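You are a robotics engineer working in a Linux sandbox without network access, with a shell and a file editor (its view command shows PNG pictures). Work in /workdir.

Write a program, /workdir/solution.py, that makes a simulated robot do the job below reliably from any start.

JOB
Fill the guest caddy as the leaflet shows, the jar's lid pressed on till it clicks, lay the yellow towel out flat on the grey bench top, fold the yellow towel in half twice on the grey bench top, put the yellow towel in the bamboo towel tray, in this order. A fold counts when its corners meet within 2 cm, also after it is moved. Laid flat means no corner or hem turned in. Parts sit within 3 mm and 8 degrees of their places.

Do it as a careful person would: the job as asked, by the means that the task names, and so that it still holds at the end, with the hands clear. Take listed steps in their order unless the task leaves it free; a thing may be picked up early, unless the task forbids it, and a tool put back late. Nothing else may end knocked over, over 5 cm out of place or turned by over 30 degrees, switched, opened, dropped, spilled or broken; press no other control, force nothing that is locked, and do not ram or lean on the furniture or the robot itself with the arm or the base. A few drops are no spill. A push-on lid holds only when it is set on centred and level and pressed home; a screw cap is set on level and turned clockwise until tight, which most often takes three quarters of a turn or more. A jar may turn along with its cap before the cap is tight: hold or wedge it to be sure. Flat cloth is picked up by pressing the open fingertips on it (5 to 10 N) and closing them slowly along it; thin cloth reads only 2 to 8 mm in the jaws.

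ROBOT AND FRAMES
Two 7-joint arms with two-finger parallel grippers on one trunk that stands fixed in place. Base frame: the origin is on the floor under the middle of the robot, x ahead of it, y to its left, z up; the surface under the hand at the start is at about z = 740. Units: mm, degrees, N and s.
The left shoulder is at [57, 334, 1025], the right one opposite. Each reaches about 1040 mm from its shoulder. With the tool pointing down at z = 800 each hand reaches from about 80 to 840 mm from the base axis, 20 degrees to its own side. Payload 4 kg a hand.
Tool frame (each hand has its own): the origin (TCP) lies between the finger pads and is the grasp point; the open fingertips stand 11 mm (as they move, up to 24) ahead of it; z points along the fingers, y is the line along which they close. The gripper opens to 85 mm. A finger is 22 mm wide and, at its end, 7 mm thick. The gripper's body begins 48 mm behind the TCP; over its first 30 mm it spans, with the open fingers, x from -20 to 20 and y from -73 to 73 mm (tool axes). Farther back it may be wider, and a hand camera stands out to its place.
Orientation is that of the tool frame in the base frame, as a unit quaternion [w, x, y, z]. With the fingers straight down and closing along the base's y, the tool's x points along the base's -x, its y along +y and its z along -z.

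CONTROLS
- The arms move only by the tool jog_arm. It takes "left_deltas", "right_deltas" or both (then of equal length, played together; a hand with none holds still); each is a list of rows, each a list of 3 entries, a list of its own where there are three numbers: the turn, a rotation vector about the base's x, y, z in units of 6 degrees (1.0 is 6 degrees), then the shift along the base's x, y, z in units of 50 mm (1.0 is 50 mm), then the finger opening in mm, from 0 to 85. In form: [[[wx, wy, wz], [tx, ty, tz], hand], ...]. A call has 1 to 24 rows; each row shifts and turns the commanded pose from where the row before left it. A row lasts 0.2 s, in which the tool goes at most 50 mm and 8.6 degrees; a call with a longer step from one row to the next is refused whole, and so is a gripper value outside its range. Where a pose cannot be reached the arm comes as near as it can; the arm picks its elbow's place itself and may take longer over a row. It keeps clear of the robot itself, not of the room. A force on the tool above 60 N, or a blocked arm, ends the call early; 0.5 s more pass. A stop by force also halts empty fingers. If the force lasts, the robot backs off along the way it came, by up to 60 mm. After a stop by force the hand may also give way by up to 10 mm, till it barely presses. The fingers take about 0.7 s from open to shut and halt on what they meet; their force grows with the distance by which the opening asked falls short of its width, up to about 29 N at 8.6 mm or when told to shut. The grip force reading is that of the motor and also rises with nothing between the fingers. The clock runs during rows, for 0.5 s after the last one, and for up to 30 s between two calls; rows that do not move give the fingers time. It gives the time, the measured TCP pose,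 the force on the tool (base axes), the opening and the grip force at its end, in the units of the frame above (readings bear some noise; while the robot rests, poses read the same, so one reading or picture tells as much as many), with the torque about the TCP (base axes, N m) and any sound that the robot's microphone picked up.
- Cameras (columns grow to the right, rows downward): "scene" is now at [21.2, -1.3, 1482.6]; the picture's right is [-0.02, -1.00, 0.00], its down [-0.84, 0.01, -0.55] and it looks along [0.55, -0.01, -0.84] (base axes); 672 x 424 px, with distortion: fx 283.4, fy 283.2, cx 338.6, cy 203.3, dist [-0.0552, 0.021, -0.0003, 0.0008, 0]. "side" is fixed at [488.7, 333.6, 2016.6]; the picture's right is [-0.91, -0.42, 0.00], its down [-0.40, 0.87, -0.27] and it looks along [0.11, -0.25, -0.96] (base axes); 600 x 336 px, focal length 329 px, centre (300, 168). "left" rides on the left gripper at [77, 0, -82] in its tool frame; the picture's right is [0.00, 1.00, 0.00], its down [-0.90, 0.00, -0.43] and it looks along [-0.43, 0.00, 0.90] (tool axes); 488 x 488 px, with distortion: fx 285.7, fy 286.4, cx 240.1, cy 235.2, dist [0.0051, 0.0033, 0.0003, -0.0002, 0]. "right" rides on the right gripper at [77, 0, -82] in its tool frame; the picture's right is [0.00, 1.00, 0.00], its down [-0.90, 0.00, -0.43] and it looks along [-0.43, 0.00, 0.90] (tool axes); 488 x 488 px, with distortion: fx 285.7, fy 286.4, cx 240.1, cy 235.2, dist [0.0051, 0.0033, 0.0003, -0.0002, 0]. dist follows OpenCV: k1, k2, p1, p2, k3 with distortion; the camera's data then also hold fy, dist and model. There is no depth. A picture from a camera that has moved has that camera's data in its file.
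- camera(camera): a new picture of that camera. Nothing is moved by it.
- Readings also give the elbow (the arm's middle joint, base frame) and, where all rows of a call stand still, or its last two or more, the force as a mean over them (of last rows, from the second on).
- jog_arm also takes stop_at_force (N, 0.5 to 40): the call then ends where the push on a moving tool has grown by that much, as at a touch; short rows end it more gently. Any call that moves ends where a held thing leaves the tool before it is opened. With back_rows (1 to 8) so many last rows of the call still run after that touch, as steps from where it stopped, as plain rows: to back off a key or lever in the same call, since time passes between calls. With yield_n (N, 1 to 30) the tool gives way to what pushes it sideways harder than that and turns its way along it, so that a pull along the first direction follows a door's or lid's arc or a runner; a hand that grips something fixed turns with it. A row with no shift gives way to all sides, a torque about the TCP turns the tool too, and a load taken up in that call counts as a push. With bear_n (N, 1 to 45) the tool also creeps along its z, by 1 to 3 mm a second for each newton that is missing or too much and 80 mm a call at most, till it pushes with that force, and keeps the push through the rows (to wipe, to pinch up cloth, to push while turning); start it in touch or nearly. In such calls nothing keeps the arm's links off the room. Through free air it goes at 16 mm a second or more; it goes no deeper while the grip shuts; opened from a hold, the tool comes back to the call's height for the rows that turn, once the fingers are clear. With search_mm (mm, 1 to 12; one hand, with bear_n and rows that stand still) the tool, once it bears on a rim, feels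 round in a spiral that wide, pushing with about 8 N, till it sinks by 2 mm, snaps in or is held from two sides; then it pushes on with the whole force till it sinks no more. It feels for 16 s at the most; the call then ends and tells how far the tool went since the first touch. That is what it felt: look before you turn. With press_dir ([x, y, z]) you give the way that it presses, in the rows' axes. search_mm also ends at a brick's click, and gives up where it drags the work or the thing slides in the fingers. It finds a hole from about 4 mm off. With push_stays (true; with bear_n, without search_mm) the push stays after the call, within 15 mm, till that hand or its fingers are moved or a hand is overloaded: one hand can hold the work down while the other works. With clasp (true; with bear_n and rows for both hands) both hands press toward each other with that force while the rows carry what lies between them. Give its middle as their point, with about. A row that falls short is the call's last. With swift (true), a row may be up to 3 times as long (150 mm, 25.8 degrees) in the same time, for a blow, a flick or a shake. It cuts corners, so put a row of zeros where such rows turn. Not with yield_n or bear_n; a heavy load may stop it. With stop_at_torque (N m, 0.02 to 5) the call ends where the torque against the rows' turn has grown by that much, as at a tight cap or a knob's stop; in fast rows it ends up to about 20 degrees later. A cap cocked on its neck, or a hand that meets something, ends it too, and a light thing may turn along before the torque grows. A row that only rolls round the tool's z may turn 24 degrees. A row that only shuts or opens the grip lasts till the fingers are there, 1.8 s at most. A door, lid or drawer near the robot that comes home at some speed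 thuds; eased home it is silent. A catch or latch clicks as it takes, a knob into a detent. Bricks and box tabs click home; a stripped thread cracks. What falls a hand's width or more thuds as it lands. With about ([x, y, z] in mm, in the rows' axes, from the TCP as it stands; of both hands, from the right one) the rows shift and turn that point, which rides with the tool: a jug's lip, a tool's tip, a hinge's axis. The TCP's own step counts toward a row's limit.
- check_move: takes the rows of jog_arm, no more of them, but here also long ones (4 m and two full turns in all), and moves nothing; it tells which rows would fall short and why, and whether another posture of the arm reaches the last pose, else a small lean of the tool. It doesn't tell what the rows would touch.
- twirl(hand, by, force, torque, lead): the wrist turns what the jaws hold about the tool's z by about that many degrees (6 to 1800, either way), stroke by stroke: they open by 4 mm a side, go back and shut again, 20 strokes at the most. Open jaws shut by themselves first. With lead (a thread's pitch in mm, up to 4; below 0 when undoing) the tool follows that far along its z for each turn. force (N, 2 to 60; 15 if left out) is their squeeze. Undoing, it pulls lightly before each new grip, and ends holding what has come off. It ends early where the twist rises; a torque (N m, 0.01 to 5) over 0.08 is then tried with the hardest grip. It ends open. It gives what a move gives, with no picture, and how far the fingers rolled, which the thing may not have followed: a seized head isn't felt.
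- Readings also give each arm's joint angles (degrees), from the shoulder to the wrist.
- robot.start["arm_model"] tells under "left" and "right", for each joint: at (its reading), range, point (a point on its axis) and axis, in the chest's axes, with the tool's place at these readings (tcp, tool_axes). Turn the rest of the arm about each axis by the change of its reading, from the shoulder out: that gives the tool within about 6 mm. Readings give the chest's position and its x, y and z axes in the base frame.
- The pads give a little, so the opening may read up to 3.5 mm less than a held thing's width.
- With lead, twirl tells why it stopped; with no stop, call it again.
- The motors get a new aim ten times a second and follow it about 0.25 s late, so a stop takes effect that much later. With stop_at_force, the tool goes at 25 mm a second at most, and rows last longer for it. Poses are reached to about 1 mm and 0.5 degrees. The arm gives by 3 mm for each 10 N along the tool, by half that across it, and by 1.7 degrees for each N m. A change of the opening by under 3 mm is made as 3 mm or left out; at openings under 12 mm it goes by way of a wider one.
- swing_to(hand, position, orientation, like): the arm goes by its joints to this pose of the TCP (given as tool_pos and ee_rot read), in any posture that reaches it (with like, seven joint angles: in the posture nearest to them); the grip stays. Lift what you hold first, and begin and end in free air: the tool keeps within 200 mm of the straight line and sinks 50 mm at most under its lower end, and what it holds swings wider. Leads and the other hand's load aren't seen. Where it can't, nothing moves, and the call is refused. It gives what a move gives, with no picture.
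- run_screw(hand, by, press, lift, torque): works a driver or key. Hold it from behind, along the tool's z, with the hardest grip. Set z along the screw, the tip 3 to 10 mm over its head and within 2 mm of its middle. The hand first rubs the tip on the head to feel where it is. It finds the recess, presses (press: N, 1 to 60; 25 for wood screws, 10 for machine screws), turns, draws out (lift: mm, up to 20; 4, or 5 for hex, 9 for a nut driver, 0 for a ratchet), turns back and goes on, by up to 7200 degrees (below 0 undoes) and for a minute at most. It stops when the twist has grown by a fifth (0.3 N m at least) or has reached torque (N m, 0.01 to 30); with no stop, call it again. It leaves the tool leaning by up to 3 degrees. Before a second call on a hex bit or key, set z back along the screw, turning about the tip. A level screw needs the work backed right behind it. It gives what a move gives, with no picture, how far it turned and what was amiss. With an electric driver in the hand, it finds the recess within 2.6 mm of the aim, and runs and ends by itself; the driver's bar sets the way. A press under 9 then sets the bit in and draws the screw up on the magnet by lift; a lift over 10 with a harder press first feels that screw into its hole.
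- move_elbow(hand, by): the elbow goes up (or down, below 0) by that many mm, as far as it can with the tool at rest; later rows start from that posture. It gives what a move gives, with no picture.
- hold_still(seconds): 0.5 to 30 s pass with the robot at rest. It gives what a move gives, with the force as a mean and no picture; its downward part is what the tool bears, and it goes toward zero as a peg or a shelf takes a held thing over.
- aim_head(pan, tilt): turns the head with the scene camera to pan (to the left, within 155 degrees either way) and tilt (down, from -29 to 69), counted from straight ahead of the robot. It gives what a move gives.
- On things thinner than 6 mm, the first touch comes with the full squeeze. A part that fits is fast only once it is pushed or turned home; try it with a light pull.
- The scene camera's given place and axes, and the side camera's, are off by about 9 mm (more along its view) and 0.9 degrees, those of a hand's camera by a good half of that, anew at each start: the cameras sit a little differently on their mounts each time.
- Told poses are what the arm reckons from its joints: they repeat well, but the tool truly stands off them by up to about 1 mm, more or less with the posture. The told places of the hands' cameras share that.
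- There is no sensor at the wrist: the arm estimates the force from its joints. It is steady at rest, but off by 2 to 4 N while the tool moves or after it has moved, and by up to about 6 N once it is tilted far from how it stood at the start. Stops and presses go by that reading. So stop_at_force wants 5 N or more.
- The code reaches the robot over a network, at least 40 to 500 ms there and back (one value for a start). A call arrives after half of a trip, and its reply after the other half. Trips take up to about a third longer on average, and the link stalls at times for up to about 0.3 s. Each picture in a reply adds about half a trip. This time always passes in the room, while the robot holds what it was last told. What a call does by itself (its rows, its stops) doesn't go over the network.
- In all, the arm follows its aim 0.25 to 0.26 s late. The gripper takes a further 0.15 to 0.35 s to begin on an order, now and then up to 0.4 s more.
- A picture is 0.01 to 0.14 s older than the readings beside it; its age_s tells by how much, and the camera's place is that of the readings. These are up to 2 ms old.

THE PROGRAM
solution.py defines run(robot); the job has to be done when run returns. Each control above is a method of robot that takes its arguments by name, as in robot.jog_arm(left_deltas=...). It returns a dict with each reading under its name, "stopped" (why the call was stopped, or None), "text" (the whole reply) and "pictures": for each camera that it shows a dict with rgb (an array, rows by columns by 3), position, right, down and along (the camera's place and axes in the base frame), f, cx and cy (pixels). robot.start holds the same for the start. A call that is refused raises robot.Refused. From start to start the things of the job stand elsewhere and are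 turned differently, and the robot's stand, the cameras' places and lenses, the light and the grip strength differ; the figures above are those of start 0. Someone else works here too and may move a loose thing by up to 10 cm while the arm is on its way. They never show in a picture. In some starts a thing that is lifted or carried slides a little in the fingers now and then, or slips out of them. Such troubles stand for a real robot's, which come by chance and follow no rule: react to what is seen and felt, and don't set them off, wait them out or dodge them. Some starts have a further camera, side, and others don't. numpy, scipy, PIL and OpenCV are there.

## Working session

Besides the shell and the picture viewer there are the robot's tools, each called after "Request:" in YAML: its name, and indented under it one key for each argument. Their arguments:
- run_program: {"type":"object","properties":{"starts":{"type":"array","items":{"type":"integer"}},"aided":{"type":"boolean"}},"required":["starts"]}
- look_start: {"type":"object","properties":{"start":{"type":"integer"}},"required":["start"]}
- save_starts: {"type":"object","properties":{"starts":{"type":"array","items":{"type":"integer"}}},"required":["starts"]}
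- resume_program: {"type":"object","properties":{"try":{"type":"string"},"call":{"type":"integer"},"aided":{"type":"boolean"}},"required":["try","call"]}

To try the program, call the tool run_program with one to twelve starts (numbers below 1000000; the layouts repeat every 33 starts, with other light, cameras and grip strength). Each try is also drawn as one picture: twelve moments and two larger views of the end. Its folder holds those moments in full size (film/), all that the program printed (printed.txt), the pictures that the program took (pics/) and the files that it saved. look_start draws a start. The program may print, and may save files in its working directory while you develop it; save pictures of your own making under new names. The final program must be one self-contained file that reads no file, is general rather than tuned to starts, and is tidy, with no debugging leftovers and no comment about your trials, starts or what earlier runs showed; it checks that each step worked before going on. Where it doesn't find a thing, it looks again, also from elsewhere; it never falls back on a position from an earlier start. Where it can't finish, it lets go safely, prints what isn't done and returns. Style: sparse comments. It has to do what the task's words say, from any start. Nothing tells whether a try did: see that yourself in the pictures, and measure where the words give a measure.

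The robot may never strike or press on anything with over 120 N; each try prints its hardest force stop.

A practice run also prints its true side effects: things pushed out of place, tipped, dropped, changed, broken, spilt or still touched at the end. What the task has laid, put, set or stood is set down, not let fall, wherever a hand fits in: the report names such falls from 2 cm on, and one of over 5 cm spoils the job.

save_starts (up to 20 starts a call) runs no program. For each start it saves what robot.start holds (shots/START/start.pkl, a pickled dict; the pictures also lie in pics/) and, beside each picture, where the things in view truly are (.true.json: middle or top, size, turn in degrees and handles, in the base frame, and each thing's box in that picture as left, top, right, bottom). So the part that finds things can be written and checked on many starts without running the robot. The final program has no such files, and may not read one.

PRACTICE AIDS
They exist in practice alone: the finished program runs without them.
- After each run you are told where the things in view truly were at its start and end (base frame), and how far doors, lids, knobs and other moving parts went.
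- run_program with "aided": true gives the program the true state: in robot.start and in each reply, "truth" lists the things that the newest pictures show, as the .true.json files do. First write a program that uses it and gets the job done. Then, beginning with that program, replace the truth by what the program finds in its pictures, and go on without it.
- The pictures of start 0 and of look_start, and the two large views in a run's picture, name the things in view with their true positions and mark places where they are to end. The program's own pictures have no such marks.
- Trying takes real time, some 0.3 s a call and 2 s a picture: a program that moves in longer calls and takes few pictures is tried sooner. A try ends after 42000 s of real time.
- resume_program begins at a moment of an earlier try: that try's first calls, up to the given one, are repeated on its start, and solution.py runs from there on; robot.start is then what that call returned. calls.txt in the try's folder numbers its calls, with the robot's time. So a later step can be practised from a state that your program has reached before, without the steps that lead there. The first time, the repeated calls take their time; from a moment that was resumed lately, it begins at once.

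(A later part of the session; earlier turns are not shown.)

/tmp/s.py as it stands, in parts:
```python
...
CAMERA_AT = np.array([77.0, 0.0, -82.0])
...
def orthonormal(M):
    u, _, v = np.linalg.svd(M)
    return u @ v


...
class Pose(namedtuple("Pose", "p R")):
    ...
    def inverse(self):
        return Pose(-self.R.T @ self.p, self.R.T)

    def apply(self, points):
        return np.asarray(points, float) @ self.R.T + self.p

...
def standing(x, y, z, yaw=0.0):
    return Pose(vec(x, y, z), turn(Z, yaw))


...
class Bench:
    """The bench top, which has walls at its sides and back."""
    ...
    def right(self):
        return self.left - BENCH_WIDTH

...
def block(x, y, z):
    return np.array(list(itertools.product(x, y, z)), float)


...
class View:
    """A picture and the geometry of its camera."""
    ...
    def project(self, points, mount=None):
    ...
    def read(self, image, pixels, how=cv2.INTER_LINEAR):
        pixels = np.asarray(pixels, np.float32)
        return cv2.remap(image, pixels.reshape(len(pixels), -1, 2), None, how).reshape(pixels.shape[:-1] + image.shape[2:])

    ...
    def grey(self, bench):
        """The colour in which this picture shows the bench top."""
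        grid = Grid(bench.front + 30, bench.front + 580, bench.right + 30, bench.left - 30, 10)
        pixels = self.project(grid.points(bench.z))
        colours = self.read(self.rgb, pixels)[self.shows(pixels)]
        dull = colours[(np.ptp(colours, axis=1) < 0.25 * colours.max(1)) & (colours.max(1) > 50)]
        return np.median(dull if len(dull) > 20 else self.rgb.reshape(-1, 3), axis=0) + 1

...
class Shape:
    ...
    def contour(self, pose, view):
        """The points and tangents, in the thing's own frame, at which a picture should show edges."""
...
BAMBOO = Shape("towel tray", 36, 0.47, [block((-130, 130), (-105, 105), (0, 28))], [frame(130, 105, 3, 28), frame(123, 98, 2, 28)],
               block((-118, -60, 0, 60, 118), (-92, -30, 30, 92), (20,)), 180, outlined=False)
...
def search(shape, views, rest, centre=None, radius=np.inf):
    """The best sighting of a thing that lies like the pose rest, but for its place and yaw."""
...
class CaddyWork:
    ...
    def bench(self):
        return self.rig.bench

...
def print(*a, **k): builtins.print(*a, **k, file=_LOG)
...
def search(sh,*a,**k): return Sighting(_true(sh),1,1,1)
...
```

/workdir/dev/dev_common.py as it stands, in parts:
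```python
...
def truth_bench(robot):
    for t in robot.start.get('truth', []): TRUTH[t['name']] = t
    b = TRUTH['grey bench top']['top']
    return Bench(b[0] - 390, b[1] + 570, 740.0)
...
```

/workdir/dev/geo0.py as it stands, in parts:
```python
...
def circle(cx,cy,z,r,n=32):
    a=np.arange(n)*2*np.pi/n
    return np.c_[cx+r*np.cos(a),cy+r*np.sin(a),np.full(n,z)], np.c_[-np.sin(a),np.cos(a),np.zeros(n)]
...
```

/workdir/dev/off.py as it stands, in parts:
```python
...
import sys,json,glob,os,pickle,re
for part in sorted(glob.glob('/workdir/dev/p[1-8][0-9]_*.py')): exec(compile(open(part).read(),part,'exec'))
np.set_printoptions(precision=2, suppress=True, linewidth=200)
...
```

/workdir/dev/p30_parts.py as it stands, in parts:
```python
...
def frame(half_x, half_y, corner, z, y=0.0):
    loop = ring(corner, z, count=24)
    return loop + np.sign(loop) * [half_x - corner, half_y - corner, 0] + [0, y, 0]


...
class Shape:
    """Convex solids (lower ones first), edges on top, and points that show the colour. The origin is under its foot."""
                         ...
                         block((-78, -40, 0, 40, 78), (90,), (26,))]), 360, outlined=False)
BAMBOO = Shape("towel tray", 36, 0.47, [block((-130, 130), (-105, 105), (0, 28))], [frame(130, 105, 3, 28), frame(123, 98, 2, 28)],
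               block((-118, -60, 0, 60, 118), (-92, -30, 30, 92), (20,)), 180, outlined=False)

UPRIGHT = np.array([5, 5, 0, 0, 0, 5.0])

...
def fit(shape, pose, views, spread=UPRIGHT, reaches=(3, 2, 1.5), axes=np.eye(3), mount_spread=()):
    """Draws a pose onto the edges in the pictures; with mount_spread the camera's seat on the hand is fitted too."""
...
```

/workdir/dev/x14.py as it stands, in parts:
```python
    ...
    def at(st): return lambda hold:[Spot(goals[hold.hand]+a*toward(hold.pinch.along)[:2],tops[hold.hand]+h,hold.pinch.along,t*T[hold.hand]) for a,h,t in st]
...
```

```bash
cd /workdir; cat > dev/tl.py <<'E'
import json,sys,glob,types,os
for _f in sorted(glob.glob('/workdir/dev/p[1-8][0-9]_*.py')): exec(compile(open(_f).read(),_f,'exec'))
np.set_printoptions(precision=1, suppress=True, linewidth=200, legacy='1.25')
def truth(n):
    T={}
    for f in glob.glob(f'/workdir/shots/{n%33}/pics/*.true.json'):
        for t in json.load(open(f))['things']: T[t['name']]=t
    return T
def tbench(n):
    b=truth(n)['grey bench top']['top']; return Bench(b[0]-390,b[1]+570,740.0)
def fakehand(n):
    return types.SimpleNamespace(mount=np.zeros(6),grey=None,rig=types.SimpleNamespace(bench=tbench(n)),opening=85,pose=None)
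CAM=Pose(CAMERA_AT,orthonormal(np.array([[0,1,0],[-.9,0,-.43],[-.43,0,.9]]).T))
def load(f,hand=None,opening=85):
    j=json.load(open(f[:-4]+'.json')); j['rgb']=cv2.imread(f)[...,::-1]
    if hand is None: return View(j)
    hand.pose=View(j).told@CAM.inverse(); hand.opening=opening
    v=View(j,hand)
    if hand.grey is None: hand.grey=v.grey(hand.rig.bench)
    return v
def draw(v,items,scale=2):
    im=cv2.resize(v.rgb[...,::-1].astype(np.uint8),None,fx=scale,fy=scale,interpolation=cv2.INTER_CUBIC)
    for sh,pose in items:
        for p in v.project(pose.apply(sh.contour(pose,v)[:,:3])): cv2.circle(im,tuple(((p+.5)*scale-.5).round().astype(int).tolist()),0,(0,0,255),1)
    return im
def report(*a): pass
def note(*a): pass
E
cat > dev/t15.py <<'E'
exec(open('/workdir/dev/tl.py').read())
ims=[]
for f,n in (('runs/028_start11/pics/145_right.png',11),('runs/008_start2/pics/004_right.png',2)):
    h=fakehand(n); v=load(f,h)
    s=search(BAMBOO,[v],standing(0,0,740)); print(s.pose.p,s.pose.yaw,s[1:])
    ims.append(draw(v,[(BAMBOO,s.pose)],3)[(100 if n==11 else 700):,100:][:760,:900])
cv2.imwrite('v/a.png',np.hstack(ims))
E
python3 dev/t15.py
```

```text
[ 725.7 -474.2  740. ] 96.9618810205906 (0.31100478468899523, 0.33871052, 0.8744769874476988)
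[ 636.1 -448.5  740. ] 0.04910495741007672 (0.7142857142857143, 0.8010171, 0.6736401673640168)
```

View /workdir/v/a.png

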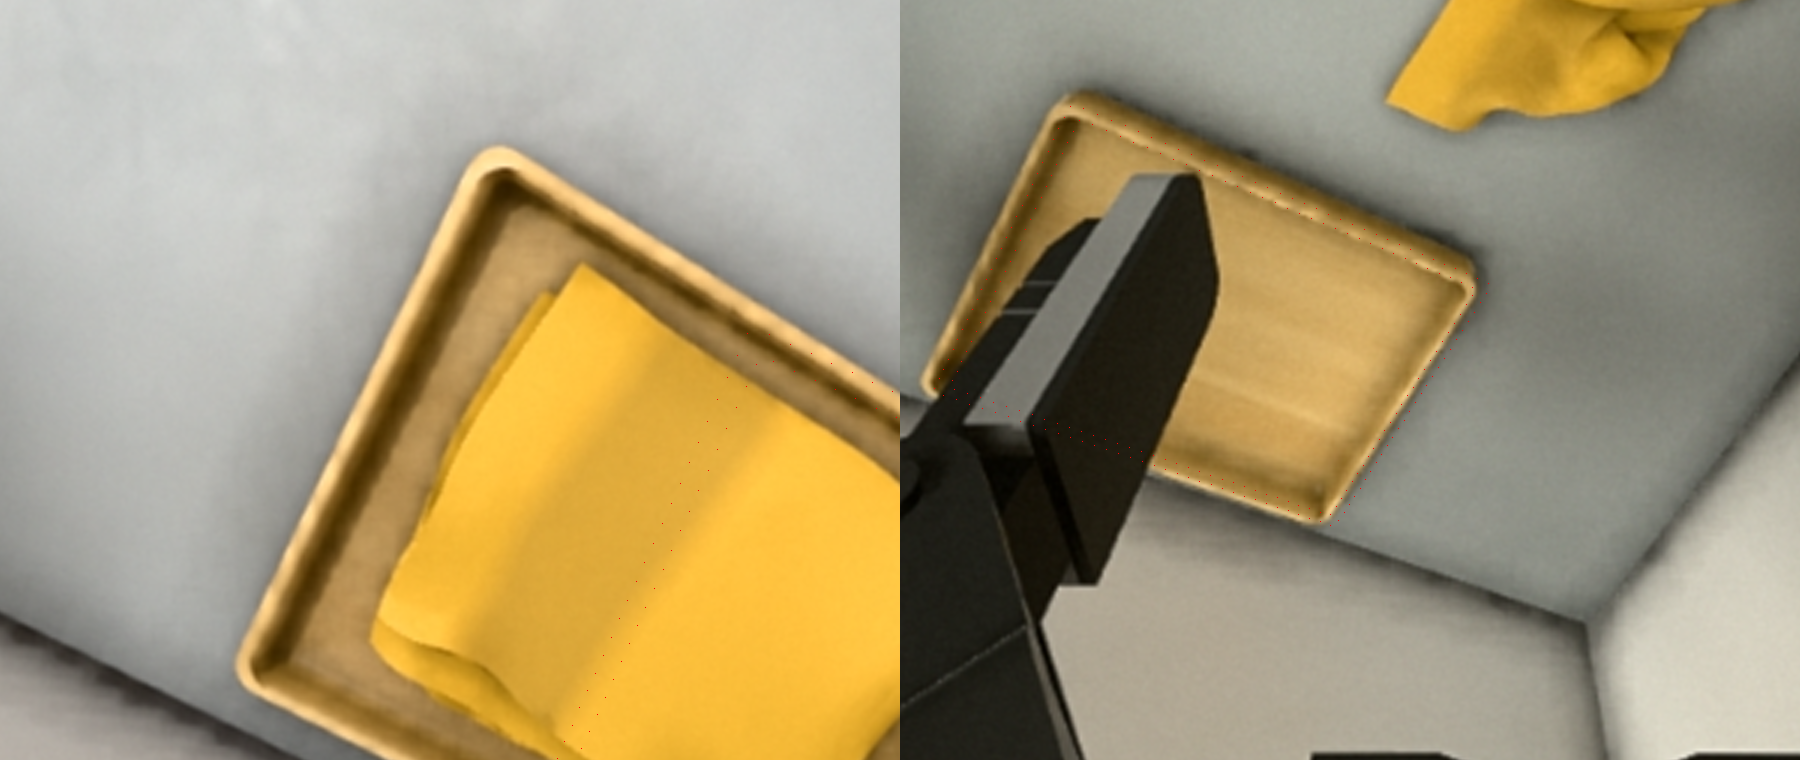

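```bash
cd /workdir; python3 - <<'E'
import re
s=open('dev/p30_parts.py').read()
a=s.index('BAMBOO = '); b=s.index('UPRIGHT = ')
s=s[:a]+'''BAMBOO = Shape("towel tray", 36, 0.47, [np.vstack([frame(130 - inset, 105 - inset, 13 - inset, z) for inset, z in ((1, 1), (0, 4), (0, 24.5), (1, 27), (3.5, 28))])],
               [frame(123.3, 98.3, 6, 26)], block((-118, -60, 0, 60, 118), (-92, -30, 30, 92), (20,)), 180)

'''+s[b:]
open('dev/p30_parts.py','w').write(s)
E
cat > dev/t15.py <<'E'
exec(open('/workdir/dev/tl.py').read())
ims=[]
h=fakehand(11); v=load('runs/028_start11/pics/145_right.png',h)
s=fit(BAMBOO,standing(630,-450,740),[v],[8,8,8,0,0,3],(9,7,5,4,3,2,1.5)); print(s.pose.p,s.pose.yaw,s[1:])
im=cv2.resize(v.rgb[...,::-1].astype(np.uint8),None,fx=3,fy=3,interpolation=cv2.INTER_CUBIC)
for p in v.project(s.pose.apply(BAMBOO.contour(s.pose,v)[:,:3])): cv2.circle(im,tuple(((p+.5)*3-.5).round().astype(int).tolist()),1,(0,0,255),-1)
cv2.imwrite('v/a.png',im[200:1200,300:1300])
for n in range(12):
    h=fakehand(n); f=[f for f in sorted(glob.glob(f'runs/008_start{n}/pics/*right.png')) if '/000' not in f][0]; v=load(f,h)
    s=search(BAMBOO,[v],standing(0,0,740)); print(n,s.pose.p-h.rig.bench.at(420,-440),round(s.pose.yaw,1),np.round(s[1:],2)*100)
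E
python3 dev/t15.py
```

```text
[ 633.8 -455.3  741.1] 0.026880789354537415 (0.8405172413793104, 0.20912309, 0.9508196721311475)
0 [ 7. -1.  0.] 0.2 [81. 76. 68.]
1 [ 35.2 -29.2   0. ] 90.5 [87. 77. 41.]
2 [ 26.8 -26.    0. ] 89.6 [94. 75. 43.]
3 [-0.8 -0.1  0. ] 178.9 [85. 87. 73.]
4 [2.3 9.8 0. ] 177.0 [56. 77. 76.]
5 [ 27.  -20.3  -0. ] 90.0 [88. 80. 43.]
6 [5.9 6.9 0. ] 0.5 [78. 83. 72.]
7 [-1.6  5.6  0. ] 179.9 [69. 88. 74.]
8 [ 24.7 -27.    0. ] 90.1 [83. 88. 42.]
9 [-0.8  9.4  0. ] 0.2 [83. 86. 74.]
10 [5.6 5.4 0. ] 1.5 [66. 80. 72.]
11 [ 9.1 -6.6  0. ] -0.5 [74. 78. 62.]
```

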